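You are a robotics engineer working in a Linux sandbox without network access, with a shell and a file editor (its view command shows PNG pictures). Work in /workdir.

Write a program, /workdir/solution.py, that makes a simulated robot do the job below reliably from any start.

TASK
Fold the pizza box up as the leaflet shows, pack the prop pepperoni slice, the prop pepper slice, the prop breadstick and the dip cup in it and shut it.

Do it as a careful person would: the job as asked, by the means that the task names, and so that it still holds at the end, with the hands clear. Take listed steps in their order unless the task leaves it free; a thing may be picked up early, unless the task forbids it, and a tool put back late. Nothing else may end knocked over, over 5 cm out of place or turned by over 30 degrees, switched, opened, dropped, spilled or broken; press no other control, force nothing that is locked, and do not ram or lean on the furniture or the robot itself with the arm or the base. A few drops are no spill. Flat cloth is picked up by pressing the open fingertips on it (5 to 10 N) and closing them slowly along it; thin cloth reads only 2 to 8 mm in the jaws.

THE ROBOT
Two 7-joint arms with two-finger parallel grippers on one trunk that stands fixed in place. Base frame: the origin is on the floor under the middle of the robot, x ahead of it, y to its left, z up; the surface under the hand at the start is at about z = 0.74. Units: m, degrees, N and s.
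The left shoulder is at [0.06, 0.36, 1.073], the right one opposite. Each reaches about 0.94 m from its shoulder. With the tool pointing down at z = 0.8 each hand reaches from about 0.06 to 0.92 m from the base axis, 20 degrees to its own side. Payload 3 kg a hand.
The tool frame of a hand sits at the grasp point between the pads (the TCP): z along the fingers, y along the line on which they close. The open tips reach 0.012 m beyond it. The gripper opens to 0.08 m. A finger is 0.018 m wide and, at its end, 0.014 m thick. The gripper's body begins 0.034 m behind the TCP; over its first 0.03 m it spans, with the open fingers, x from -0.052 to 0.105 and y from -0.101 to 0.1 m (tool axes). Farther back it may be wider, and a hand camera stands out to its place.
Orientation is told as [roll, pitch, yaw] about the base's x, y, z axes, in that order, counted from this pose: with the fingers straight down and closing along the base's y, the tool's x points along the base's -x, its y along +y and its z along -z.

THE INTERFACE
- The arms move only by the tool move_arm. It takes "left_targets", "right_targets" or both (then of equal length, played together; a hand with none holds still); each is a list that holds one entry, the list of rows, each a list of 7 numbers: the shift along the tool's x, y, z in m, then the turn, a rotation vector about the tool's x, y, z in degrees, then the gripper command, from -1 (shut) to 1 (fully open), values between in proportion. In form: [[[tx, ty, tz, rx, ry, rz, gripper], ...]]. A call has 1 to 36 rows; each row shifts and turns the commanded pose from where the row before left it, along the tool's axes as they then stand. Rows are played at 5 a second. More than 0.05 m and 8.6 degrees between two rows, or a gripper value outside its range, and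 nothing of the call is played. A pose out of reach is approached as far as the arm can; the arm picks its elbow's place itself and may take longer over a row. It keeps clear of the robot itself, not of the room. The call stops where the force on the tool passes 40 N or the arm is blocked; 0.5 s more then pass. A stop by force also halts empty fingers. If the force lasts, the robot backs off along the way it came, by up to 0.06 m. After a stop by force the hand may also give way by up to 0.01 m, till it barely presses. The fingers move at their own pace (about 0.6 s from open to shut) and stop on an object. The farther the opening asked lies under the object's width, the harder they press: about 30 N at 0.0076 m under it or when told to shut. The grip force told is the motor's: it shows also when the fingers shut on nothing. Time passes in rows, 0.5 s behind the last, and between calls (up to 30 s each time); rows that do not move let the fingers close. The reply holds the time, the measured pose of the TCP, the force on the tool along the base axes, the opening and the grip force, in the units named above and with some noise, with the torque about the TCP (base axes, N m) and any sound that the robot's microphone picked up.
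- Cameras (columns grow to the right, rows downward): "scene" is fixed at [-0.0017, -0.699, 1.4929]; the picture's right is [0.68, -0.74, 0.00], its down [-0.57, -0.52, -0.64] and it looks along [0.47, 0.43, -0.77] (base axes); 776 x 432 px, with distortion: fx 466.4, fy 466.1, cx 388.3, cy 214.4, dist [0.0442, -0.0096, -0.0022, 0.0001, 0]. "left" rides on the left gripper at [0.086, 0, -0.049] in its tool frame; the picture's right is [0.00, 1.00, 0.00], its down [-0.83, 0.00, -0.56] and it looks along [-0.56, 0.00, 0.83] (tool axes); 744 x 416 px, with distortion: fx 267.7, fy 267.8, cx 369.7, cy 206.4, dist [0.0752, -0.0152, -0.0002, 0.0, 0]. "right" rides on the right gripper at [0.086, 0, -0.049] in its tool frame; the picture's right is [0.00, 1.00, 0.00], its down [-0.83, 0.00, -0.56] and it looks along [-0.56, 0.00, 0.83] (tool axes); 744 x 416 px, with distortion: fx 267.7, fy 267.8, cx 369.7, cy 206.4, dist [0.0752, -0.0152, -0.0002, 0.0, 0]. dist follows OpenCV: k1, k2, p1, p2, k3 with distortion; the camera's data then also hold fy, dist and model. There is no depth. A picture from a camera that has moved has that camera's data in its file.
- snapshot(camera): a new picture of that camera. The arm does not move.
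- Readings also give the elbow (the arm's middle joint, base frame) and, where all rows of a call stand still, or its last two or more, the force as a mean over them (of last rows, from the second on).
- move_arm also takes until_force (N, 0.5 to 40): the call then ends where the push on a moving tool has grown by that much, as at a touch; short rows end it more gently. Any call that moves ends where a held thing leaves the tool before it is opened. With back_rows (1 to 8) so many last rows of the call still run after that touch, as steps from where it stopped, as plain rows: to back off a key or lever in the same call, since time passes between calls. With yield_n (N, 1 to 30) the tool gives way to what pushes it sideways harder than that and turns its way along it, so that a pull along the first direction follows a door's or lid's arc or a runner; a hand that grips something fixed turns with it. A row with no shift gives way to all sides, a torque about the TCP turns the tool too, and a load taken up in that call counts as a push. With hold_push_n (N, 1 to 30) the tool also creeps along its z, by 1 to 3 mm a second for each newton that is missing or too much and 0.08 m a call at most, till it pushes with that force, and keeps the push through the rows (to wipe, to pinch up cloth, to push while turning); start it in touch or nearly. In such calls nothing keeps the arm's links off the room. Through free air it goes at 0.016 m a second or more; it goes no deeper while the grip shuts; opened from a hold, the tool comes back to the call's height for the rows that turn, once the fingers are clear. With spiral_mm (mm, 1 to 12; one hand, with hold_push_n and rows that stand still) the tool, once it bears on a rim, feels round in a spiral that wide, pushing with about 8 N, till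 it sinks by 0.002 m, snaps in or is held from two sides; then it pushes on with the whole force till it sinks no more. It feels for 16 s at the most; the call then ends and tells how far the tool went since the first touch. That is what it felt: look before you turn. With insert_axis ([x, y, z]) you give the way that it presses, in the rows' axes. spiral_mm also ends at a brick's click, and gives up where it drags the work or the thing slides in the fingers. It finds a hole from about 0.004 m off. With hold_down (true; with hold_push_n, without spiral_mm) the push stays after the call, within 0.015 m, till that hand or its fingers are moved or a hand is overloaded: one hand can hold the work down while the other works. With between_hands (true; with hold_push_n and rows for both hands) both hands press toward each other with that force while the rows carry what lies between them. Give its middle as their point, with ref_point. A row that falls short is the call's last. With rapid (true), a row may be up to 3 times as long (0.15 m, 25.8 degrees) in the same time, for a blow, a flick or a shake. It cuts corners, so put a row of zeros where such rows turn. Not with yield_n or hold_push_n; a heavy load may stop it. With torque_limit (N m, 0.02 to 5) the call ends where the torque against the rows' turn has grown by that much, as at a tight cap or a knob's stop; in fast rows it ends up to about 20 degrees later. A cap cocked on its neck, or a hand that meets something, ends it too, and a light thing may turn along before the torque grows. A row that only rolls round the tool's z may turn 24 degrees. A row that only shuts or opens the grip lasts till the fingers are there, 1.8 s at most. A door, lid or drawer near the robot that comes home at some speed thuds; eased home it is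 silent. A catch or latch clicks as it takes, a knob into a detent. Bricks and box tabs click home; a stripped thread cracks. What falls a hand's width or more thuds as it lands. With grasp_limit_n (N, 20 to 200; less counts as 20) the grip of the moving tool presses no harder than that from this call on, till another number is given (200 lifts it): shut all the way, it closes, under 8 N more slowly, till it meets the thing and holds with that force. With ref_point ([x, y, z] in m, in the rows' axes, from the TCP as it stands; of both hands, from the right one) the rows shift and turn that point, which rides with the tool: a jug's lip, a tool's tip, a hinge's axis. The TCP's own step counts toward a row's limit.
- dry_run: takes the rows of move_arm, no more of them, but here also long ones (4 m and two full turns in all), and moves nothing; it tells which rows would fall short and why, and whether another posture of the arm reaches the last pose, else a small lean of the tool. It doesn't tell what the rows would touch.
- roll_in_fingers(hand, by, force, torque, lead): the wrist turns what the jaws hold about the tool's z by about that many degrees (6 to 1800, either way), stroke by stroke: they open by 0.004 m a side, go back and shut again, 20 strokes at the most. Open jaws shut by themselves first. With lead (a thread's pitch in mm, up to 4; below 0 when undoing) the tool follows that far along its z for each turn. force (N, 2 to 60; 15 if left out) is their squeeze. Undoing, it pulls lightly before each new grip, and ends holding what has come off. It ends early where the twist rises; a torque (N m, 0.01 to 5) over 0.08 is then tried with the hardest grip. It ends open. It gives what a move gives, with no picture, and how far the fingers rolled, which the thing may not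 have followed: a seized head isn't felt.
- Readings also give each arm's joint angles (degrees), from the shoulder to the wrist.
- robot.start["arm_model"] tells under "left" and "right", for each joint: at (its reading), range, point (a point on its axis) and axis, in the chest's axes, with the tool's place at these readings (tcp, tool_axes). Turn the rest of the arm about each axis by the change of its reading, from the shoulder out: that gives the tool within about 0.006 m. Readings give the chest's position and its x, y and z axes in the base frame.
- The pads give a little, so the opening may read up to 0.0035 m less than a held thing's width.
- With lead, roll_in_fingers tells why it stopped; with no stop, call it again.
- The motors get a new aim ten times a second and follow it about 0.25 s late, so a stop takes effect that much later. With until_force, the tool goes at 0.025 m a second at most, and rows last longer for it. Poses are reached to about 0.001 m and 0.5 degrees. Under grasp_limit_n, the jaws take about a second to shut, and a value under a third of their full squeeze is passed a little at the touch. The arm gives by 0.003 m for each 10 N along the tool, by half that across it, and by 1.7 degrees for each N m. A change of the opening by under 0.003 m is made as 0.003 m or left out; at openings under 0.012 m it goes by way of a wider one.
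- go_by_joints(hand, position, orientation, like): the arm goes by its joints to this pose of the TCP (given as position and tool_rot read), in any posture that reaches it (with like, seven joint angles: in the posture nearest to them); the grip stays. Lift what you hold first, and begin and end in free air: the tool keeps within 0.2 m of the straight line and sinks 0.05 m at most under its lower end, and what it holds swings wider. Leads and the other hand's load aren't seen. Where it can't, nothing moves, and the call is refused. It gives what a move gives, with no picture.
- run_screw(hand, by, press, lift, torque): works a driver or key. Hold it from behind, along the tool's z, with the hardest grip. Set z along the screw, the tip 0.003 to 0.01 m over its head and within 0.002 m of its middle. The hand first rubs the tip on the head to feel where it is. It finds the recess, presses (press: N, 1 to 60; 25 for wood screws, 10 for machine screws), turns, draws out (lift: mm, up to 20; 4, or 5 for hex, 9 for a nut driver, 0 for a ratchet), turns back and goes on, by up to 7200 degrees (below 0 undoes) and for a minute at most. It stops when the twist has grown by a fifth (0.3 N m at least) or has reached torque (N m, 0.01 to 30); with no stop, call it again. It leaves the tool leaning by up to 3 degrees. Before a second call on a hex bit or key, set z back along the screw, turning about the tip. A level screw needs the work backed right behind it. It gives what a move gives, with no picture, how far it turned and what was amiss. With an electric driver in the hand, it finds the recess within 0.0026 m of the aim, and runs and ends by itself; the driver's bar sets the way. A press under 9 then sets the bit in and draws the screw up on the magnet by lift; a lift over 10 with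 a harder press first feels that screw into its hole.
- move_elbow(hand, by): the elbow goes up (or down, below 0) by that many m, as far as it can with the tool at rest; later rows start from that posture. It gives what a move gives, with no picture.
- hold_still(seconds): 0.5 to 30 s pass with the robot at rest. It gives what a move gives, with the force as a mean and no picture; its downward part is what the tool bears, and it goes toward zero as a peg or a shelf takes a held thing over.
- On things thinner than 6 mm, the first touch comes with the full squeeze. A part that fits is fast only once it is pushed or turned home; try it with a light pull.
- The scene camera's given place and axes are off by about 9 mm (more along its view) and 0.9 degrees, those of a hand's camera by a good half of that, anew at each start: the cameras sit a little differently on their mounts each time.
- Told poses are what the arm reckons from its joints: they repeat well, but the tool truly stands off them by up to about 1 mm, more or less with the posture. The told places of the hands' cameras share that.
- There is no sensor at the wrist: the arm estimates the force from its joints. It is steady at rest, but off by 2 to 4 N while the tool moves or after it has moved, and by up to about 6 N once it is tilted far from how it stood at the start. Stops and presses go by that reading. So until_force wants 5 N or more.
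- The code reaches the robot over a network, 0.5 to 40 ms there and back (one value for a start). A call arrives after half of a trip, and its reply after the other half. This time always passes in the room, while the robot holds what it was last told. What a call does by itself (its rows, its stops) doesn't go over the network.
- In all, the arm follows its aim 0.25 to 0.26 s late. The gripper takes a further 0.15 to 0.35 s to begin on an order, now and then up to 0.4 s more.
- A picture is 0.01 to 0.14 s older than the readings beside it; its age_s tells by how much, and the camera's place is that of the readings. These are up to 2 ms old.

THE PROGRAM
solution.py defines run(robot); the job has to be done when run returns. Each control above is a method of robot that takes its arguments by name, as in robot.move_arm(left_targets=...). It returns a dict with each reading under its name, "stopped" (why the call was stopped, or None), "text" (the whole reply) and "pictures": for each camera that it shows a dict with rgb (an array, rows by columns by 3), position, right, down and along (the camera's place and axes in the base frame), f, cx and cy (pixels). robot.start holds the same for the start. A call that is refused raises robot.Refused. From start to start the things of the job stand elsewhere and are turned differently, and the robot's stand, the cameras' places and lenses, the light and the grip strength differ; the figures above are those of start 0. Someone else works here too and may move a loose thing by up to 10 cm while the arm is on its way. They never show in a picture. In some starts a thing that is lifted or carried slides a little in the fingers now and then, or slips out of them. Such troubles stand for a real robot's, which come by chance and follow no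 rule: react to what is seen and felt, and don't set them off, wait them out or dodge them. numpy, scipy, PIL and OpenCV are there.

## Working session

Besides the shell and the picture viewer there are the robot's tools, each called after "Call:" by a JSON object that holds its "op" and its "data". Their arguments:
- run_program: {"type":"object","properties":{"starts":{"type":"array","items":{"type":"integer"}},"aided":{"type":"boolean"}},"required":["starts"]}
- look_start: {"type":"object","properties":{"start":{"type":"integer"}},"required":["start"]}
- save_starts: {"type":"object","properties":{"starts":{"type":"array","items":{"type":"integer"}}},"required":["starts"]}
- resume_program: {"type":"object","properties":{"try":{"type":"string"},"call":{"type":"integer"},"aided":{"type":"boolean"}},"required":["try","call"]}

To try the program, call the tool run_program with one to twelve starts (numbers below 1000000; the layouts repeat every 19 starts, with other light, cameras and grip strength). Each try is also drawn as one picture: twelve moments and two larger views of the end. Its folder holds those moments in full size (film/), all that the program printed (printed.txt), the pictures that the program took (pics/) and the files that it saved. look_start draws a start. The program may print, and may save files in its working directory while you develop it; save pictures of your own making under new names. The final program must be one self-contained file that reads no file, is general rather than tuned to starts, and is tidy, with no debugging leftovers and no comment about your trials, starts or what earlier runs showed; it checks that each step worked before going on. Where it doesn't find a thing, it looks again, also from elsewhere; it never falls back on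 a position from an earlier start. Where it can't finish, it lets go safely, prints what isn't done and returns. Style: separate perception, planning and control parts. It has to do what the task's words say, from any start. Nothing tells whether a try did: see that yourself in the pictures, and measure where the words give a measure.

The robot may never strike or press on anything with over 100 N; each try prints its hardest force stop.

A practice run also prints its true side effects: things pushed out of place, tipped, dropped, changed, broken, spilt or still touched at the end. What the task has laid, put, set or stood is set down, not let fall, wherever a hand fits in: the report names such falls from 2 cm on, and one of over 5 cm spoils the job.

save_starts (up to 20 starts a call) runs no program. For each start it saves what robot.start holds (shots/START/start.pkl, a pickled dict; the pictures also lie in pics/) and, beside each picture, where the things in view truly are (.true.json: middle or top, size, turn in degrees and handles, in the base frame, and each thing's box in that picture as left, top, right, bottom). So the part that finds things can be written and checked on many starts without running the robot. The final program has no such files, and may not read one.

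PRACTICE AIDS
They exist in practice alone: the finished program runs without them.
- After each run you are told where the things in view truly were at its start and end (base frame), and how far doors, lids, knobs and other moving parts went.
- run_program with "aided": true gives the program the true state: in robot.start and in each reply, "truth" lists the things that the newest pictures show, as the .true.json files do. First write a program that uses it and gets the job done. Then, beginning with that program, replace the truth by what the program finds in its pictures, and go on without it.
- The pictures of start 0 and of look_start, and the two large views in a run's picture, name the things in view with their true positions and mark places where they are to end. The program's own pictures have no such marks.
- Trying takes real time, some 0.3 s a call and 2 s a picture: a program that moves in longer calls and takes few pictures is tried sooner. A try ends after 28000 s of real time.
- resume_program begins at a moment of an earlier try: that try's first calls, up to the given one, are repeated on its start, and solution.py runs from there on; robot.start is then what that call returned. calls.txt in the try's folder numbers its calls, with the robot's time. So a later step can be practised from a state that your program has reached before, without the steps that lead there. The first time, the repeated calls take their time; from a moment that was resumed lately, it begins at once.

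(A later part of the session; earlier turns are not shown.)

```bash
cd /workdir && wc -l src/*.py && cat src/a_model.py && cat src/e_job.py
```

```text
  216 src/a_model.py
  399 src/b_perception.py
  414 src/c_planning.py
  458 src/d_control.py
  306 src/e_job.py
 1793 total
"""Fold a flat pizza box as its leaflet shows, pack four props in it and shut it.

Lengths are in mm, angles in degrees and forces in N. The table frame is the robot's base
frame lifted to the table top. The box frame sits under the middle of the box's bottom:
v points from the lid to the front wall, u away from the robot once the box is at its
working place, z up.

Parts: geometry and models, perception, planning, control, the job.
"""
from collections import namedtuple

import cv2
import numpy as np
from scipy.optimize import least_squares
from scipy.spatial.transform import Rotation


class Setback(Exception):
    """A step did not go as planned; it may be tried again after a new look."""


class Unfinished(Exception):
    """The job cannot be taken any further."""


# ======================================================================================
# Geometry and models
# ======================================================================================

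X, Y, Z = np.eye(3)
TABLE_ORIGIN = np.array([0.0, 0.0, 740.0])
HANDS = ('left', 'right')


def sind(angle):
    return np.sin(np.radians(angle))


def cosd(angle):
    return np.cos(np.radians(angle))


def wrap(angle, period=360):
    return (angle + period / 2) % period - period / 2


def unit(vector):
    vector = np.asarray(vector, float)
    return vector / np.linalg.norm(vector, axis=-1, keepdims=True)


def turn(axis, angle):
    """Matrix of a turn about an axis."""
    return cv2.Rodrigues(unit(axis) * np.radians(angle))[0]


def heading(angle):
    return np.array([cosd(angle), sind(angle), 0.0])


def raised(points, z):
    """Points of the plane, put at the height z."""
    points = np.asarray(points, float)
    return np.concatenate([points, np.full(points.shape[:-1] + (1,), z)], -1)


CARD = 2.8              # thickness; the creases turn about its middle
SIDE_U = 91.5           # crease of a side wall
END_V = 96.5            # creases of the front wall and the back wall
EAR_V = 93.2            # crease of an ear
WALL = 51.2             # height of a wall
ROLL = 6.7              # strip on top of the doubled front wall
WING_U, WING = 86.9, 42.4
FLAP_V, FLAP = -331.0, 43.0

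Panel = namedtuple('Panel', 'parent crease outward outline')


def make_panels():
    """The panels of the blank, parents first, with their convex outlines as they lie flat."""
    def mirrored(half):
        return half + [(-u, v) for u, v in half[::-1]]

    panels = {}

    def add(name, parent, crease, outward, outline):
        outline = np.array(outline, float)
        if cv2.contourArea(np.float32(outline), oriented=True) < 0:
            outline = outline[::-1]
        panels[name] = Panel(parent, raised(crease, CARD / 2), outward, outline)

    add('bottom', None, (0, 0), None, mirrored([(SIDE_U, -END_V), (SIDE_U, END_V)]))
    add('front wall', 'bottom', (0, END_V), Y, mirrored([(92.5, END_V), (92.5, 147.7)]))
    add('wall top', 'front wall', (0, 147.7), Y, mirrored([(89, 147.7), (89, 154.4)]))
    add('inner wall', 'wall top', (0, 154.4), Y, mirrored([(88.7, 154.4), (86.3, 202)]))
    add('back wall', 'bottom', (0, -END_V), -Y, mirrored([(92.5, -147.5), (92.5, -END_V)]))
    add('lid', 'back wall', (0, -147.5), -Y, mirrored([(WING_U, FLAP_V), (WING_U, -147.5)]))
    add('flap', 'lid', (0, FLAP_V), -Y, mirrored([(71, FLAP_V - FLAP), (82, FLAP_V)]))
    for side, s in (('near', -1), ('far', 1)):
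        edge = SIDE_U + WALL
        add(f'{side} wall', 'bottom', (s * SIDE_U, 0), s * X,
            [(s * u, v) for u, v in ((SIDE_U, -EAR_V), (edge, -EAR_V), (edge, EAR_V), (SIDE_U, EAR_V))])
        for end, e in (('back', -1), ('front', 1)):
            add(f'{side} {end} ear', f'{side} wall', (0, e * EAR_V), e * Y,
                [(s * u, e * v) for u, v in ((95, EAR_V), (140.5, EAR_V), (140.5, 132), (130.5, 152.3), (95, 152.3))])
        add(f'{side} wing', 'lid', (s * WING_U, 0), s * X,
            [(s * u, v) for u, v in ((WING_U, -325), (WING_U + WING, -308), (WING_U + WING, -203),
                                     (122, -184.5), (112, -170.5), (100, -160), (WING_U, -154))])
    return panels


PANELS = make_panels()
CREASES = [name for name in PANELS if PANELS[name].parent]


def hangs_on(name, ancestor):
    return name is not None and (name == ancestor or hangs_on(PANELS[name].parent, ancestor))


class Box:
    """Where the box lies, and how far each crease is folded (0 is flat)."""

    def __init__(self, x, y, yaw, angles=None):
        self.pose = np.array([x, y, yaw], float)
        self.origin = np.array([x, y, 0.0])
        self.axes = turn(Z, yaw)
        self.angles = dict(angles or dict.fromkeys(CREASES, 0.0))

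    def moved_to(self, pose):
        return Box(*pose, self.angles)

    def folded(self, angles):
        return Box(*self.pose, {**self.angles, **angles})

    def to_table(self, points):
        return np.asarray(points, float) @ self.axes.T + self.origin

    def from_table(self, points):
        return (np.asarray(points, float) - self.origin) @ self.axes

    def frames(self):
        """For each panel, the turn and shift that take its flat shape to where it is now."""
        frames = {'bottom': (self.axes, self.origin)}
        for name in CREASES:
            panel = PANELS[name]
            axes, origin = frames[panel.parent]
            fold = turn(np.cross(panel.outward, Z), self.angles[name])
            frames[name] = (axes @ fold, origin + axes @ (panel.crease - fold @ panel.crease))
        return frames

    def corners(self):
        """The corners of each panel in the table frame."""
        return [raised(PANELS[name].outline, CARD / 2) @ axes.T + origin
                for name, (axes, origin) in self.frames().items()]


def rounded_slab(width, length, layers):
    """Hull points of a solid made of rounded rectangles: (height, inset, corner radius) each."""
    points = []
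    for z, inset, radius in layers:
        for angle in np.arange(7.5, 360, 15):
            way = heading(angle)
            half = np.array([width / 2, length / 2, 0]) - (inset + radius) * (X + Y)
            points.append(np.sign(way) * half + radius * way + z * Z)
    return np.array(points)


# grip: how far over the prop's underside the fingertips take it; slot: its place in the box
Kind = namedtuple('Kind', 'width length hull grip slot')
SLICE_HULL = rounded_slab(54, 73.5, [(0, 0, 6), (15, 0, 6)])
KINDS = {
    'pepperoni slice': Kind(54, 74, SLICE_HULL, 7.5, (-34, -41)),
    'pepper slice': Kind(54, 74, SLICE_HULL, 7.5, (-34, 39)),
    'breadstick': Kind(26, 90, rounded_slab(26, 90, [(2, 5, 8), (10, 0, 13), (19, 5, 8)]), 7, (40, -32)),
    'dip cup': Kind(46, 46, rounded_slab(46, 46, [(0, 5, 18), (26, 0, 23)]), 12, (38, 48)),
}

# pose: x, y and the heading of the prop's short side; misfit: how far its outline is off
Prop = namedtuple('Prop', 'kind pose misfit')


def prop_hull(prop, z=0.0):
    return KINDS[prop.kind].hull @ turn(Z, prop.pose[2]).T + [*prop.pose[:2], z]


# A hand's pose. opening None leaves the fingers as they are.
Pose = namedtuple('Pose', 'position axes opening')
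DOWN = np.diag([-1.0, 1.0, -1.0])
TIP = 12.0              # the fingertips beyond the TCP
FINGER = 14.5           # thickness of a fingertip
CORNER = 4.0            # radius of its corners
OPEN = 80.0
SHOULDERS = {'left': np.array([60, 360, 333.0]), 'right': np.array([60, -360, 333.0])}
YAW_MIDDLE, YAW_PLAY = {'left': -68, 'right': 68}, 150
HAND_BODY = np.array([(x, y, z) for z in (-34, -95) for x, y in
                      [(x, y) for x in (-32, 32) for y in (-102, -50, 50, 102)]
                      + [(x, y) for x in (-52, 105) for y in (-30, 30)]], float)


def finger_shapes(pose, margin=0.0):
    """The corners of both fingers of a hand."""
    profile = ((-margin, TIP + margin), (FINGER + margin, TIP + margin), (-margin, -34), (26 + margin, -34))
    return [np.array([(x, side * (pose.opening / 2 + y), z) for x in (-9 - margin, 9 + margin) for y, z in profile])
            @ pose.axes.T + pose.position for side in (-1, 1)]


def hand_axes(yaw, lean=0.0, toward=Y):
    """Axes of a hand that points down with this yaw, its wrist leaning toward a level direction."""
    return turn(np.cross(Z, toward), lean) @ turn(Z, yaw) @ DOWN


def hand_yaw(hand, axes):
    """The yaw of a hand, counted within the range of its wrist."""
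    m = axes @ DOWN
    yaw = np.degrees(np.arctan2(m[1, 0] - m[0, 1], m[0, 0] + m[1, 1]))
    return YAW_MIDDLE[hand] + wrap(yaw - YAW_MIDDLE[hand])


# ======================================================================================
# The job
# ======================================================================================

FRONT = ('front wall', 'wall top', 'inner wall')
FRONT_SHAPES = ((0, 0), (8, 8), (25, 25), (45, 45), (80, 10), (70, 70), (70, 108), (87, 93))
TRAY_LOCKED = dict.fromkeys(FRONT + ('near wall', 'far wall', 'near front ear', 'far front ear'), 89.5)
LEAST_ANGLE = {'wall': 74, 'ear': 72, 'flap': 70, 'wing': 88}


def guesses(crease):
    """The states of the panels beyond a crease among which a look chooses."""
    if crease == 'front wall':
        return [dict(zip(FRONT, (a, *shape))) for a in range(0, 100, 4) for shape in FRONT_SHAPES]
    if crease == 'back wall':
        return [{'back wall': min(90, 0.78 * total) + d, 'lid': total - min(90, 0.78 * total) - d}
                for total in range(0, 188, 2) for d in (-20, -10, 0) if min(90, 0.78 * total) + d >= 0]
    return [{crease: a} for a in range(0, 130, 3)]


class Job:
    """Looks, decides what is to be done next, has it done and looks again."""

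    def __init__(self, robot):
        self.arms = Arms(robot)
        self.hands = Hands(self.arms)
        self.box = self.table = self.places = None
        self.props, self.packed = {}, {}

    def steps(self):
        return [('find the blank and the props', self.survey),
                ('lay the blank out', self.lay_out),
                ('fold the side walls', self.fold_sides),
                ('fold the ears', self.fold_ears),
                ('fold the front wall', self.fold_front),
                ('fold the flap and the wings', self.fold_lid_rim),
                ('stand the lid up', self.raise_lid),
                ('pack the props', self.pack),
                ('shut the box', self.shut)]

    # --- Looking

    def views_from(self, poses):
        self.hands.go(poses, self.box or Box(0, 0, 0))
        return [self.arms.view(hand) for hand in poses]

    def props_in(self, views):
        grid = Grid((550, 50), 560, 1.5)
        return best_sightings(views, grid, self.box, self.table.edge_room(grid.points) > 4)

    def survey(self):
        views = []
        for wide in (0, 1, -0.6):
            for poses in survey_poses(wide):
                views += self.views_from(poses)
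            box = search_box(views[-6:], Box(550, -150, 0), 400, range(-180, 180, 6))
            self.arms.mounts[:] = 0
            box, share = fit_box(views, box, reaches=(16, 10, 6, 4, 3, 2), mounts=self.arms.mounts)
            if share > 0.55:
                self.box, self.table = box, Table(views, box)
                self.hands.table = self.table
                self.places, self.props = working_places(self.table), self.props_in(views)
                if len(self.props) == len(KINDS):
                    return
            views = views if share > 0.55 else []
        raise Unfinished('the blank or a prop is nowhere to be seen')

    def calibrate(self):
        views = [view for poses in calibration_poses(self.box) + [viewing_poses(self.box)]
                 for view in self.views_from(poses)]
        mounts = self.arms.mounts.copy()
        box, share = fit_box(views, self.box, reaches=(8, 5, 3, 2, 2), mounts=self.arms.mounts)
        if share < 0.65:
            self.arms.mounts[:] = mounts
            raise Setback('the close views of the blank do not agree')
        self.box = box

    def look(self, *creases):
        """See where the box is now, and how these creases stand."""
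        for higher in (0, 0, 60, 110):
            poses = {hand: shifted(pose, higher * Z) for hand, pose in viewing_poses(self.box).items()}
            views = self.views_from(poses)
            box, share = self.estimate(views, self.box, creases)
            if share < 0.6:
                found = search_box(views, box, 150 + higher, range(-48, 49, 4))
                found = fit_box(views, found, reaches=(16, 10, 6, 4))[0]
                box, share = max((box, share), self.estimate(views, found, creases), key=lambda e: e[1])
            if share > 0.45:
                moved = np.linalg.norm((box.pose - self.box.pose) * [1, 1, 3])
                self.box = box
                if moved < 50:
                    self.props.update({kind: prop for kind, prop in self.props_in(views[:1]).items()
                                       if kind not in self.packed})
                    return
        raise Unfinished('the box is not to be seen')

    @staticmethod
    def estimate(views, box, creases):
        box = fit_box(views, box, reaches=(10, 5, 3))[0]
        for crease in creases:
            box = search_creases(views, box, crease, guesses(crease))
        return fit_box(views, box, [name for name in CREASES if abs(box.angles[name]) > 4], (4, 3, 2, 2))

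    def find_prop(self, kind):
        """Look for a prop all over the table."""
        for wide in (0, 1, -0.6):
            found = self.props_in([view for poses in survey_poses(wide) for view in self.views_from(poses)])
            self.props.update({name: prop for name, prop in found.items() if name not in self.packed})
            if kind in found:
                return
        raise Unfinished(f'the {kind} is nowhere to be seen')

    # --- Trying

    def achieve(self, what, is_done, action, creases=(), tries=4):
        """Repeat an action, which is told the number of its try, until a look shows that it is done."""
        for attempt in range(tries):
            if is_done():
                return
            try:
                action(attempt)
            except Setback as setback:
                print(f'{what}: {setback}')
                self.hands.back_off()
            self.look(*creases)
        if not is_done():
            raise Unfinished(f'could not {what}')

    def stands(self, name):
        return self.box.angles[name] > LEAST_ANGLE[name.split()[-1]]

    def front_is_rolled(self):
        return self.stands('front wall') and self.box.angles['wall top'] + self.box.angles['inner wall'] > 130

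    # --- Keeping the box and the props where the hands can work

    def places_ahead(self):
        return self.places[2 if self.stands('near wing') else 1 if self.front_is_rolled() else 0:]

    def others(self, kind):
        return [prop for name, prop in {**self.props, **self.packed}.items() if name != kind]

    def approach(self, kind):
        """Go above a prop, look at it from there and plan its grasp."""
        for _ in range(4):
            prop = self.props[kind]
            grasp = plan_grasp(prop, self.box, self.others(kind), self.table)
            if grasp is None:
                raise Unfinished(f'no hand can get at the {kind}')
            above = hovering(grasp.pose)
            self.hands.make_way(grasp.hand, [above])
            self.arms.move(grasp.hand, [standoff(above, self.table), above, above])
            grid = Grid(prop.pose, 260, 1.2)
            seen = best_sightings([self.arms.view(grasp.hand)], grid, self.box, self.table.edge_room(grid.points) > 4)
            self.props.update({name: p for name, p in seen.items() if name not in self.packed})
            if kind not in seen:
                self.find_prop(kind)
            elif np.linalg.norm(seen[kind].pose[:2] - prop.pose[:2]) < 12:
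                again = plan_grasp(seen[kind], self.box, self.others(kind), self.table)
                if again and again.hand == grasp.hand:
                    return seen[kind], again
        raise Setback(f'the {kind} does not stay where it is seen')

    def park(self, kind, prop, grasp):
        room = working_room(self.box, self.places_ahead(), self.table.grid)
        pose = plan_parking(grasp, prop, self.others(kind), room, self.table)
        if pose is None:
            raise Unfinished(f'there is no room for the {kind}')
        goal = carried_to(grasp, prop, pose)
        height = 34 if max(self.box.angles.values()) < 10 else 64
        self.hands.pick_up(prop, grasp, height)
        self.hands.carry(grasp, [standoff(self.arms.command[grasp.hand], self.table), shifted(goal, height * Z)])
        self.hands.set_down(grasp.hand, goal, min(OPEN, grasp.width + 14))
        self.props[kind] = prop._replace(pose=pose)

    def in_the_way(self):
        """The props that lie in the working room."""
        grid = self.table.grid
        room = grid.distance(working_room(self.box, self.places_ahead(), grid))
        return [kind for kind, prop in self.props.items() if grid.look_up(room, prop_hull(prop)).min() < 4]

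    def clear_room(self):
        def park_all(_):
            for kind in sorted(self.in_the_way(), key=lambda name: -self.props[name].pose[1]):
                self.park(kind, *self.approach(kind))

        self.achieve('clear the props away', lambda: not self.in_the_way(), park_all, tries=5)

    def keep_place(self):
        """Clear the working room, and bring the box to its place if it is not there."""
        def is_there():
            return np.all(np.abs(self.box.pose - goal) < [14, 18, 4])

        def bring(_):
            self.clear_room()
            if self.front_is_rolled() or self.stands('near wall'):
                self.hands.drag(self.box, 'front wall' if self.front_is_rolled() else 'near wall', goal)
                self.box = self.box.moved_to(goal)
                return
            scene = self.box, goal, self.table, self.props.values()
            push = plan_push(*scene, failed) or plan_push(*scene)
            if push is None:
                raise Unfinished('the blank cannot be pushed to where both hands reach it')
            failed.append((push.hand, push.spot))
            self.hands.push(push.hand, push.path, self.box)
            failed.pop()
            self.box = push.result

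        goal, failed = self.places_ahead()[0], []
        self.clear_room()
        self.achieve('bring the box to its place', is_there, bring, tries=12)

    # --- The steps

    def lay_out(self):
        self.look()
        self.keep_place()
        calibrated = []
        self.achieve('measure the blank', lambda: calibrated, lambda _: calibrated.append(self.calibrate()))

    def fold(self, name):
        def action(attempt):
            self.keep_place()
            self.hands.fold(self.box, name, min(attempt, 2), 4 * attempt if self.box.angles[name] > 60 else 0)

        self.achieve(f'fold the {name}', lambda: self.stands(name), action, [name], tries=5)

    def fold_sides(self):
        self.fold('near wall')
        self.fold('far wall')

    def fold_ears(self):
        for end in ('front', 'back'):
            ears = [f'{side} {end} ear' for side in ('far', 'near')]

            def action(attempt):
                self.keep_place()
                self.hands.fold_ears(self.box, end, [ear for ear in ears if not self.stands(ear)], 5 * attempt)

            self.achieve(f'fold the {end} ears', lambda: all(map(self.stands, ears)), action, ears)

    def fold_front(self):
        def action(_):
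            if self.front_is_rolled():
                self.hands.line_up(self.box, {'left': wall_grip(self.box, 'front wall')})
                self.hands.hover('left', wall_grip(self.box, 'front wall'), self.box)
                self.hands.click_front(self.box)
            else:
                self.keep_place()
                self.hands.roll_front(self.box)
                self.box = self.box.folded(TRAY_LOCKED)

        self.achieve('lock the front wall', lambda: self.front_is_rolled() and self.arms.clicks >= 2, action,
                     ['near wall', 'far wall', 'front wall'])

    def fold_lid_rim(self):
        for name in ('flap', 'near wing', 'far wing'):
            self.fold(name)

    def lid_angle(self):
        return self.box.angles['back wall'] + self.box.angles['lid']

    def raise_lid(self):
        def action(_):
            self.keep_place()
            self.hands.raise_lid(self.box)
            self.box = self.box.folded({'back wall': 40, 'lid': 11})

        self.achieve('stand the lid up', lambda: self.lid_angle() > 40, action, ['back wall'])

    def pack(self):
        for kind in KINDS:
            def action(_):
                prop, grasp = self.approach(kind)
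                if not grasp.upright:
                    self.park(kind, prop, grasp)
                    return
                pose = slot_pose(grasp, prop, self.box)
                goal = carried_to(grasp, prop, pose, CARD)
                self.hands.pick_up(prop, grasp, 64)
                self.hands.carry(grasp, [standoff(self.arms.command['left'], self.table), shifted(goal, 61 * Z)])
                self.hands.set_down('left', goal, grasp.width + 6)
                self.packed[kind] = self.props.pop(kind)._replace(pose=pose)

            self.achieve(f'pack the {kind}', lambda: kind in self.packed, action, tries=6)

    def shut(self):
        def action(_):
            self.hands.shut_lid(self.box)

        self.achieve('shut the lid', lambda: self.lid_angle() > 175, action, ['back wall'])


def run(robot):
    job = Job(robot)
    steps = job.steps()
    for done, (_, step) in enumerate(steps):
        try:
            step()
        except (Setback, Unfinished) as reason:
            job.hands.back_off()
            print(f'Stopped: {reason}. Not done: {", ".join(name for name, _ in steps[done:])}.')
            return
    print('The box is folded, packed and shut.')
```

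```bash
cd /workdir && cat src/d_control.py
```

```text
# ======================================================================================
# Control
# ======================================================================================

class Arms:
    """Moves the hands along paths of poses, and keeps their readings."""

    def __init__(self, robot):
        self.robot, self.reading = robot, robot.start
        self.command = {hand: self.measured(hand) for hand in HANDS}
        self.mounts = np.zeros((len(HANDS), 6))
        self.clicks = 0

    def measured(self, hand):
        axes = Rotation.from_euler('xyz', self.reading[f'{hand}_tool_rot'], degrees=True).as_matrix() @ DOWN
        return Pose(np.array(self.reading[f'{hand}_position']) * 1000 - TABLE_ORIGIN, axes,
                    self.reading[f'{hand}_gripper_width'] * 1000)

    def support(self, hand):
        """The upward force on a hand."""
        return self.reading[f'{hand}_force'][2]

    def sync(self, hand):
        """Count the next moves from where the hand is measured to be. For free air only."""
        self.command[hand] = self.measured(hand)._replace(opening=self.command[hand].opening)

    def view(self, hand):
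        picture = self.robot.snapshot(camera=hand)['pictures'][hand]
        return View(hand, picture, self.mounts[HANDS.index(hand)], finger_shapes(self.measured(hand), 6))

    def rows(self, hand, path, step, swing):
        """The rows that take a hand along a path, and the pose in which they leave it."""
        at, rows, path = self.command[hand], [], list(path)
        while path:
            goal = path.pop(0)
            if goal.opening is None:
                goal = goal._replace(opening=at.opening)
            yaws = hand_yaw(hand, at.axes), hand_yaw(hand, goal.axes)
            if abs(yaws[0] - yaws[1]) > 120:
                path.insert(0, goal)
                goal = Pose((at.position + goal.position) / 2, hand_axes(np.mean(yaws)), goal.opening)
            shift = goal.position - at.position
            spin = Rotation.from_matrix(at.axes.T @ goal.axes).as_rotvec(degrees=True)
            count = max(1, int(np.ceil(max(np.linalg.norm(shift) / step, np.linalg.norm(spin) / swing) - 1e-6)))
            for done in range(count):
                axes = at.axes @ Rotation.from_rotvec(spin * done / count, degrees=True).as_matrix()
                rows.append([*(shift @ axes / count / 1000), *(spin / count), np.clip(goal.opening / 40 - 1, -1, 1)])
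            at = goal
        return rows, at

    def move_both(self, paths, step=45.0, swing=8.0, **options):
        """Play a path for each hand named; raises Setback where a hand is stopped or falls short."""
        plans = {hand: self.rows(hand, path, step, swing) for hand, path in paths.items()}
        length = max(len(rows) for rows, _ in plans.values())
        for rows, _ in plans.values():
            rows += [[0.0] * 6 + rows[-1][6:]] * (length - len(rows))
        for first in range(0, length, 36):
            targets = {f'{hand}_targets': [np.array(rows[first:first + 36]).tolist()]
                       for hand, (rows, _) in plans.items()}
            try:
                self.take(self.robot.move_arm(**targets, **options))
            except self.robot.Refused as refusal:
                self.halt({})
                raise Setback(f'a move was refused: {refusal}') from refusal
            if self.reading['stopped'] or 'out of reach' in self.reading['text']:
                self.halt({hand: (rows[first][6] + 1) * 40 for hand, (rows, _) in plans.items()})
                raise Setback(self.reading['stopped'] or 'a pose was out of reach')
        self.command.update({hand: end for hand, (_, end) in plans.items()})

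    def halt(self, openings):
        for hand in HANDS:
            self.command[hand] = self.measured(hand)._replace(opening=openings.get(hand, self.command[hand].opening))

    def take(self, reading):
        self.reading = reading
        self.clicks += sum(line.count('click') for line in reading['text'].splitlines() if 'heard' in line)

    def move(self, hand, path, step=45.0, swing=8.0, **options):
        self.move_both({hand: path}, step, swing, **options)

    def touch(self, hand, path, step, force=6):
        """Follow a path until the hand meets something."""
        try:
            self.move(hand, path, step, until_force=force)
        except Setback:
            if not self.reading['stopped']:
                raise

    def knead(self, hand, pose):
        """Ease the fingers to a pose on card that gives way, which the robot may take for a lost load."""
        try:
            self.move(hand, [pose] * 3, 6, 5)
        except Setback as setback:
            if 'left the tool' not in str(setback):
                raise

    def swing(self, hand, pose):
        """Go to an upright pose by the joints, in a plain posture. For free air only."""
        try:
            self.take(self.robot.go_by_joints(
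                hand=hand, position=((pose.position + TABLE_ORIGIN) / 1000).tolist(),
                orientation=Rotation.from_matrix(pose.axes @ DOWN).as_euler('xyz', degrees=True).tolist(),
                like=plain_posture(hand, pose)))
        except self.robot.Refused:
            pass
        self.sync(hand)

    def is_twisted(self, hand):
        """Have the upper arm and the forearm rolled out of the plain posture, as they do by and by?"""
        joints = self.reading[f'{hand}_joint angles']
        return max(abs(joints[2]), abs(joints[4])) > 20

    def grip(self, hand, opening, rows=4, **options):
        """Set the fingers with the hand at rest; returns the opening they reach."""
        self.move(hand, [self.command[hand]._replace(opening=opening)] * rows, **options)
        return self.measured(hand).opening

    def wait(self, seconds):
        self.take(self.robot.hold_still(seconds=seconds))

    def lift(self, hand, height=HOVER):
        """Take the load off a hand and raise it straight up."""
        self.move(hand, [shifted(self.measured(hand), 4 * Z)._replace(opening=None),
                         hovering(self.command[hand], height)])


CREASE_SET = 10         # seconds for which a fold is held, so that the crease takes it
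FIRM, GENTLE = 200, 20  # limits of the grip


class Hands:
    """The things the hands can do. Each starts and ends with the hands above the work."""

    def __init__(self, arms):
        self.arms, self.table = arms, None
        self.pressing = {}      # by hand: the shift that takes it off the panel it bends
        self.holding = {}       # by hand: the opening that lets go of the wall it grips
        self.laden = {}         # by hand: the pose at which it can set down the prop it carries

    # --- Getting about

    def go(self, poses, box):
        """Bring both hands to poses of their own: first up, then apart, then over."""
        arms, apart = self.arms, {}
        poses = {hand: at_ease(hand, pose) for hand, pose in poses.items()}
        for hand, goal in poses.items():
            at, out = hovering(arms.command[hand]), OUTWARD[hand] * box.axes[:, 1]
            further = max(0, (goal.position - at.position) @ out)
            apart[hand] = [at] + [at_ease(hand, upright(hand, shifted(at, by * out)))
                                  for by in (min(further, 100), further)]
        try:
            for stage in (slice(0, 1), slice(1, 3)):
                arms.move_both({hand: path[stage] for hand, path in apart.items()})
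            arms.move_both({hand: [goal, goal] for hand, goal in poses.items()})
            astray = [hand for hand in poses if arms.is_twisted(hand)]
        except Setback:
            self.back_off()
            astray = poses
        for hand in astray:
            arms.swing(hand, poses[hand])

    def line_up(self, box, poses):
        """Turn each hand to the yaw of its pose well out on its own side of it, at hovering height."""
        beside = {}
        for hand, pose in poses.items():
            v = OUTWARD[hand] * box.from_table(pose.position)[1]
            out = max(120, (140 if hand == 'left' else 260) - v) * OUTWARD[hand] * box.axes[:, 1]
            beside[hand] = [at_ease(hand, upright(hand, shifted(hovering(pose, 150), out)))]
        self.arms.move_both(beside)

    def make_way(self, hand, path):
        """Take the other hand out to its own side if this one's path comes near it."""
        other = HANDS[1 - HANDS.index(hand)]
        y = self.arms.command[other].position[1]
        if min(OUTWARD[other] * (y - pose.position[1]) for pose in path) < 350:
            self.arms.move(other, [Pose(np.array([400, OUTWARD[other] * 540, 300]), hand_axes(0), None)])

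    def hover(self, hand, pose, box):
        """Go above a pose, leaning only at the last, and make sure that the box has not moved meanwhile."""
        above = hovering(pose)
        way = self.arms.command[hand].position - above.position
        near = shifted(above, way * 100 / max(100, np.linalg.norm(way)))
        self.arms.move(hand, [upright(hand, near), above, above])
        seen, share = fit_box([self.arms.view(hand)], box, reaches=(6, 4, 2))
        if share < 0.35 or np.linalg.norm((seen.pose - box.pose) * [1, 1, 3]) > 6:
            raise Setback('the box is not where it was seen')

    def back_off(self):
        """After a setback: set down or let go what is held, and draw the hands out."""
        for action in (self.ease_off, self.put_back, self.let_go, self.draw_out):
            for hand in HANDS:
                try:
                    action(hand)
                except Setback:
                    self.arms.wait(1)

    def ease_off(self, hand):
        if hand in self.pressing:
            self.arms.move(hand, [shifted(self.arms.command[hand], self.pressing.pop(hand))], 8)

    def put_back(self, hand):
        if hand in self.laden:
            pose, opening = self.laden.pop(hand)
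            self.arms.move(hand, [hovering(self.arms.command[hand], 75), hovering(pose, 75)], 25)
            self.set_down(hand, pose, opening)

    def let_go(self, hand):
        if hand in self.holding:
            self.arms.grip(hand, self.holding.pop(hand), grasp_limit_n=FIRM)

    def draw_out(self, hand):
        at = self.arms.measured(hand)._replace(opening=None)
        out = shifted(at, -50 * at.axes[:, 2])
        above = standoff(hovering(out), self.table) if self.table else hovering(out)
        self.arms.move(hand, [shifted(at, 3 * Z), out, hovering(out), above], 20)
        if OUTWARD[hand] * above.position[1] < 300:
            self.arms.move(hand, [shifted(above, 120 * OUTWARD[hand] * Y)])

    # --- Moving the box

    def push(self, hand, path, box):
        """Push the flat blank along, with the fingertips just clear of the table."""
        arms, start = self.arms, path[0]
        self.make_way(hand, path)
        arms.move(hand, [standoff(hovering(start), self.table)])
        self.hover(hand, start, box)
        arms.move(hand, [shifted(start, 20 * Z), shifted(start, 8 * Z)])
        arms.sync(hand)
        arms.touch(hand, [shifted(start, 3 * Z), shifted(start, -2.5 * Z)], 1)
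        level = max(-0.3, arms.measured(hand).position[2] - start.position[2])
        if level > 2.3:
            raise Setback('the fingers came down on something')
        arms.move(hand, [shifted(start, (level + 2.5) * Z)])
        arms.sync(hand)
        arms.move(hand, [shifted(pose, (level + 1.3) * Z) for pose in path], 8, 3)
        back = shifted(path[-1], 5 * unit(path[-2].position - path[-1].position) + 3 * Z)
        arms.move(hand, [back, hovering(back), standoff(hovering(back), self.table)])

    def take_wall(self, box, name):
        """Grip a standing wall; returns the hand and its pose."""
        hand, pose = 'right' if name == 'near wall' else 'left', wall_grip(box, name)
        over = shifted(pose, -4.5 * box.axes[:, 0] * (name == 'near wall'))._replace(opening=32)
        self.hover(hand, over, box)
        self.holding[hand] = 32
        self.arms.move(hand, [over] + [pose._replace(opening=0)] * 5, grasp_limit_n=FIRM)
        return hand, pose

    def drag(self, box, name, goal):
        """Slide the box to a new pose by one of its walls."""
        hand, _ = self.take_wall(box, name)
        poses = [wall_grip(box.moved_to(box.pose + share * (goal - box.pose)), name) for share in (0.5, 1)]
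        self.arms.move(hand, poses, 20, 3)
        self.let_go(hand)
        self.arms.lift(hand)

    # --- Folding

    def pin(self, box, pin, against=np.zeros(3), force=27.0):
        """Press the card on the table, braced against a push that will come along against."""
        arms, hand, pose = self.arms, pin.hand, pin_pose(box, pin)
        self.hover(hand, pose, box)
        arms.move(hand, [shifted(pose, 10 * Z)])
        arms.sync(hand)
        down = 0.3 * unit((SHOULDERS[hand] - pose.position) * [1, 1, 0]) - Z
        arms.move(hand, [shifted(pose, 3 * Z), pose] + [shifted(pose, 10 * down)] * 2, 4)
        pressed = shifted(pose, (10 + np.clip((force - arms.support(hand)) / 2, -3, 7)) * down)
        arms.move(hand, [pressed, shifted(pressed, -2.5 * box.axes @ against)], 1.3)
        if arms.support(hand) < force / 2:
            raise Setback('the card is not pinned')

    def pry(self, hand, crease, bite):
        """Feel for the table and the panel's edge, and lift the edge so that it stays off the table."""
        arms, edge = self.arms, crease.fold.height
        arms.move(hand, [crease.pad(edge + 8, 8)])
        arms.sync(hand)
        arms.move(hand, [crease.pad(edge + 6, z) for z in (3, 1, -1.2)])
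        level = crease.pad_offset(arms.measured(hand), edge, 0)[1]
        if level > 2.3:
            raise Setback('the finger came down on the card')
        crease.move_by(0, level)
        for more in (0, 0.3, 0.8):
            arms.move(hand, [crease.pad(edge + s, -0.2) for s in (6, 4, 2, 1, 0, -1, -2, -3)])
            crease.move_by(crease.pad_offset(arms.measured(hand), edge, 0)[0] + 0.2, 0)
            up, away = crease.prying(bite + more)
            arms.move(hand, up)
            if np.linalg.norm(arms.measured(hand).position - up[-1].position) > 3:
                arms.wait(3)
                arms.move(hand, away + [crease.back(edge + 12, 30)._replace(opening=None)])
                arms.grip(hand, 0)
                return
            arms.move(hand, away + [crease.pad(edge + 8, 4)])
        raise Setback('the edge slips off the finger')

    def fold(self, box, name, more_bite, more_bend):
        """Lift a panel off the table if it lies flat, and bend it far enough to stay up.

        The right wrist works under the left forearm, so it goes down first and comes up last.
        """
        arms, fold, crease = self.arms, FOLDS[name], Crease(box, name)
        hand, bite, angle = fold.hand, fold.bite + more_bite, box.angles[name]
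        ready = crease.pad(fold.height + 8, 20) if angle < 12 else crease.back(fold.height + 12, 30)
        self.line_up(box, {hand: ready, fold.pin.hand: pin_pose(box, fold.pin)})
        if hand == 'right':
            self.hover(hand, ready, box)
            arms.move(hand, [ready])
        self.pin(box, fold.pin, -crease.outward)
        if hand == 'left':
            arms.move(hand, [hovering(ready)])
            arms.move(hand, [ready], 20)
        self.pressing[hand] = 25 * box.axes @ crease.outward
        if angle < 12:
            self.pry(hand, crease, bite)
        over, away = crease.bending(np.clip(angle - 4, 8, 60), bite - 1.5, fold.peak + more_bend)
        arms.move(hand, over)
        arms.wait(CREASE_SET)
        arms.move(hand, away)
        del self.pressing[hand]
        for hand in HANDS:
            arms.lift(hand)

    def fold_ears(self, box, end, names, more_bend):
        """Sweep the ears of one end in, far enough to stay across the tray."""
        arms, (hand, pin), peak = self.arms, EAR_HANDS[end], EAR_PEAK + more_bend
        self.line_up(box, {hand: ear_pose(box, names[0], 0, 18), pin.hand: pin_pose(box, pin)})
        self.pin(box, pin, force=25)
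        for name in names:
            arms.move(hand, [ear_pose(box, name, 0, 18, rise) for rise in (HOVER - 15, 15, 0)])
            arms.sync(hand)
            for angles in np.split(np.linspace(0, peak, 21), 3):
                arms.move(hand, [ear_pose(box, name, angle) for angle in angles])
            arms.wait(CREASE_SET)
            arms.move(hand, [ear_pose(box, name, angle) for angle in np.linspace(peak, 80, 8)[1:]]
                      + [ear_pose(box, name, 80, 6, rise) for rise in (0, 0, HOVER - 15)])
        arms.lift(pin.hand)

    def roll_front(self, box):
        """Stand the front wall up, roll the inner wall over the ears and push its tabs home."""
        arms = self.arms
        self.line_up(box, {'left': front_back(box, 115, HOVER, 0), 'right': wall_grip(box, 'near wall')})
        _, grip = self.take_wall(box, 'near wall')
        arms.move('right', [pitched(box, grip, -END_V, angle) for angle in (3, 6, 9, 11, 13)])
        arms.move('left', [front_back(box, v, z, 25) for v, z in ((235, 110), (222, 34), (187, 34))])
        arms.move('right', [pitched(box, grip, -END_V, angle) for angle in (11, 9, 7, 5, 3, 1.5, 0)])
        up, opening = front_raising(box)
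        arms.move('left', up, 10)
        arms.move('left', opening)
        over, pinch = front_rolling(box)
        for pose in over:
            arms.move('left', [pose], 6, 5)
        self.holding['left'] = 32
        for pose in pinch:
            arms.knead('left', pose)
        arms.move('left', [on_box(box, (0, 92, 15), hand_axes(0), 0)] * 4)
        arms.wait(2)
        arms.move('left', [on_box(box, (0, 93, 18), hand_axes(0))] * 4)
        self.let_go('left')
        arms.lift('left', 60)
        self.click_front(box)
        self.let_go('right')
        arms.lift('right')

    def click_front(self, box):
        """Pinch the doubled wall lightly and slide down it, which draws the tabs into their slots."""
        def pinch(z, opening=None):
            return on_box(box, (0, 93.2, z), hand_axes(0), opening)

        arms = self.arms
        arms.move('left', [pinch(60, 28), pinch(20)])
        arms.sync('left')
        self.holding['left'] = 28
        arms.move('left', [pinch(19, 0)] * 7, grasp_limit_n=GENTLE)
        for z in (16, 13, 10, 7):
            arms.move('left', [pinch(z)] * 2, 1)
        arms.move('left', [pinch(16)])
        self.let_go('left')
        arms.move('left', [pinch(80)] + [on_box(box, (0, 90, z), hand_axes(0), 0) for z in (80, 80, 80, 60)])
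        arms.sync('left')
        arms.move('left', [on_box(box, (0, 90, 46), hand_axes(0))] * 2, 1.5)
        arms.lift('left')

    def raise_lid(self, box):
        """Tip the box forward to get a hand under the lid, stand the lid up and ease it back."""
        arms = self.arms
        arms.move('right', [behind_lid(box, -400, 150, 55)])
        _, grip = self.take_wall(box, 'front wall')
        arms.move('left', [pitched(box, grip, 98, -angle) for angle in (3, 6, 9, 12, 15, 17)])
        arms.move('right', [behind_lid(box, v, z, 55) for v, z in ((-380, 130), (-350, 62), (-300, 62))])
        arms.move('left', [pitched(box, grip, 98, -angle) for angle in (12, 9, 6, 3, 1, 0)])
        arms.move('right', [lid_pose(box, *p) for p in (
            (25, 160, 55), (35, 160, 55), (45, 160, 50), (55, 160, 42), (65, 160, 35), (75, 155, 28),
            (90, 155, 20), (100, 150, 15), (110, 150, 10), (118, 150, 5))], 15)
        arms.wait(CREASE_SET)
        arms.move('right', [lid_pose(box, total, 150, lean) for total, lean in (
            (100, 15), (90, 20), (70, 30), (50, 45), (40, 50))], 20)
        arms.move('right', [behind_lid(box, -340, 150, 50), behind_lid(box, -380, 230, 20)])
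        self.let_go('left')
        arms.lift('left')

    def shut_lid(self, box):
        """One hand brings the lid over; the other blocks the box, then steers the flap in."""
        def pusher(total, reach=45):
            return lid_pose(box, total, reach, np.clip(175 - total, 5, 50), 7)

        arms = self.arms
        self.hover('left', before_front(box, 120, 90), box)
        arms.move('left', [before_front(box, v, z) for v, z in ((120, 90), (108, 48), (99.5, 46))])
        arms.move('right', [behind_lid(box, -380, 230, 20), behind_lid(box, -340, 150, 50), pusher(40, 150)])
        arms.move('right', [pusher(*p) for p in ((50, 150), (70, 140), (90, 120), (100, 100), (110, 80),
                                                 (120, 60), (130, 45))], 15)
        arms.move('right', [pusher(total) for total in (140, 146, 152, 158, 161)], 3)
        arms.move('left', [before_front(box, v, z) for v, z in ((112, 52), (112, 90), (78, 90))], 8)
        for total, v, z in ((164, 79, 80), (167, 80, 71), (170, 82, 69), (173, 85, 69)):
            arms.move_both({'right': [pusher(total)], 'left': [before_front(box, v, z)]}, 5)
        arms.move('left', [before_front(box, 115, 75), before_front(box, 170, 75)])
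        for total in (178, 184, 188):
            arms.move('right', [pusher(total)], 2)
        arms.wait(CREASE_SET)
        arms.move('right', [pusher(178), pusher(170), behind_lid(box, -100, 200, 0)], 15)

    # --- Moving the props

    def pick_up(self, prop, grasp, height):
        """Take a prop from right above it and lift it so far."""
        arms, hand, pose = self.arms, grasp.hand, grasp.pose
        arms.move(hand, [hovering(pose)] + [shifted(pose, 30 * Z)] * 2)
        if filled_share(arms.view(hand), prop) < 0.85:
            raise Setback('the prop is not where it was seen')
        arms.sync(hand)
        arms.move(hand, [pose], 6, until_force=9)
        self.holding[hand] = pose.opening
        if abs(arms.grip(hand, 0, 8, grasp_limit_n=GENTLE) - grasp.width + 2) > 6:
            raise Setback('the fingers did not close on the prop')
        del self.holding[hand]
        self.laden[hand] = (pose._replace(opening=None), pose.opening)
        self.carry(grasp, [shifted(pose, height * Z)._replace(opening=None)])

    def carry(self, grasp, path):
        try:
            self.arms.move(grasp.hand, path, 20, 6)
        finally:
            lost = self.arms.measured(grasp.hand).opening < grasp.width - 10
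            if lost:
                del self.laden[grasp.hand]
        if lost:
            raise Setback('the prop slipped out')

    def set_down(self, hand, pose, opening):
        """Lower the held prop until it stands, and let go."""
        arms = self.arms
        arms.sync(hand)
        arms.touch(hand, [shifted(pose, 6 * Z), shifted(pose, -0.7 * Z)], 5, 7)
        if arms.measured(hand).position[2] > pose.position[2] + 10:
            raise Setback('the prop met something on its way down')
        self.laden.pop(hand, None)
        arms.grip(hand, opening, 5)
        arms.move(hand, [hovering(arms.command[hand], 70), hovering(arms.command[hand])], 25, grasp_limit_n=FIRM)
```

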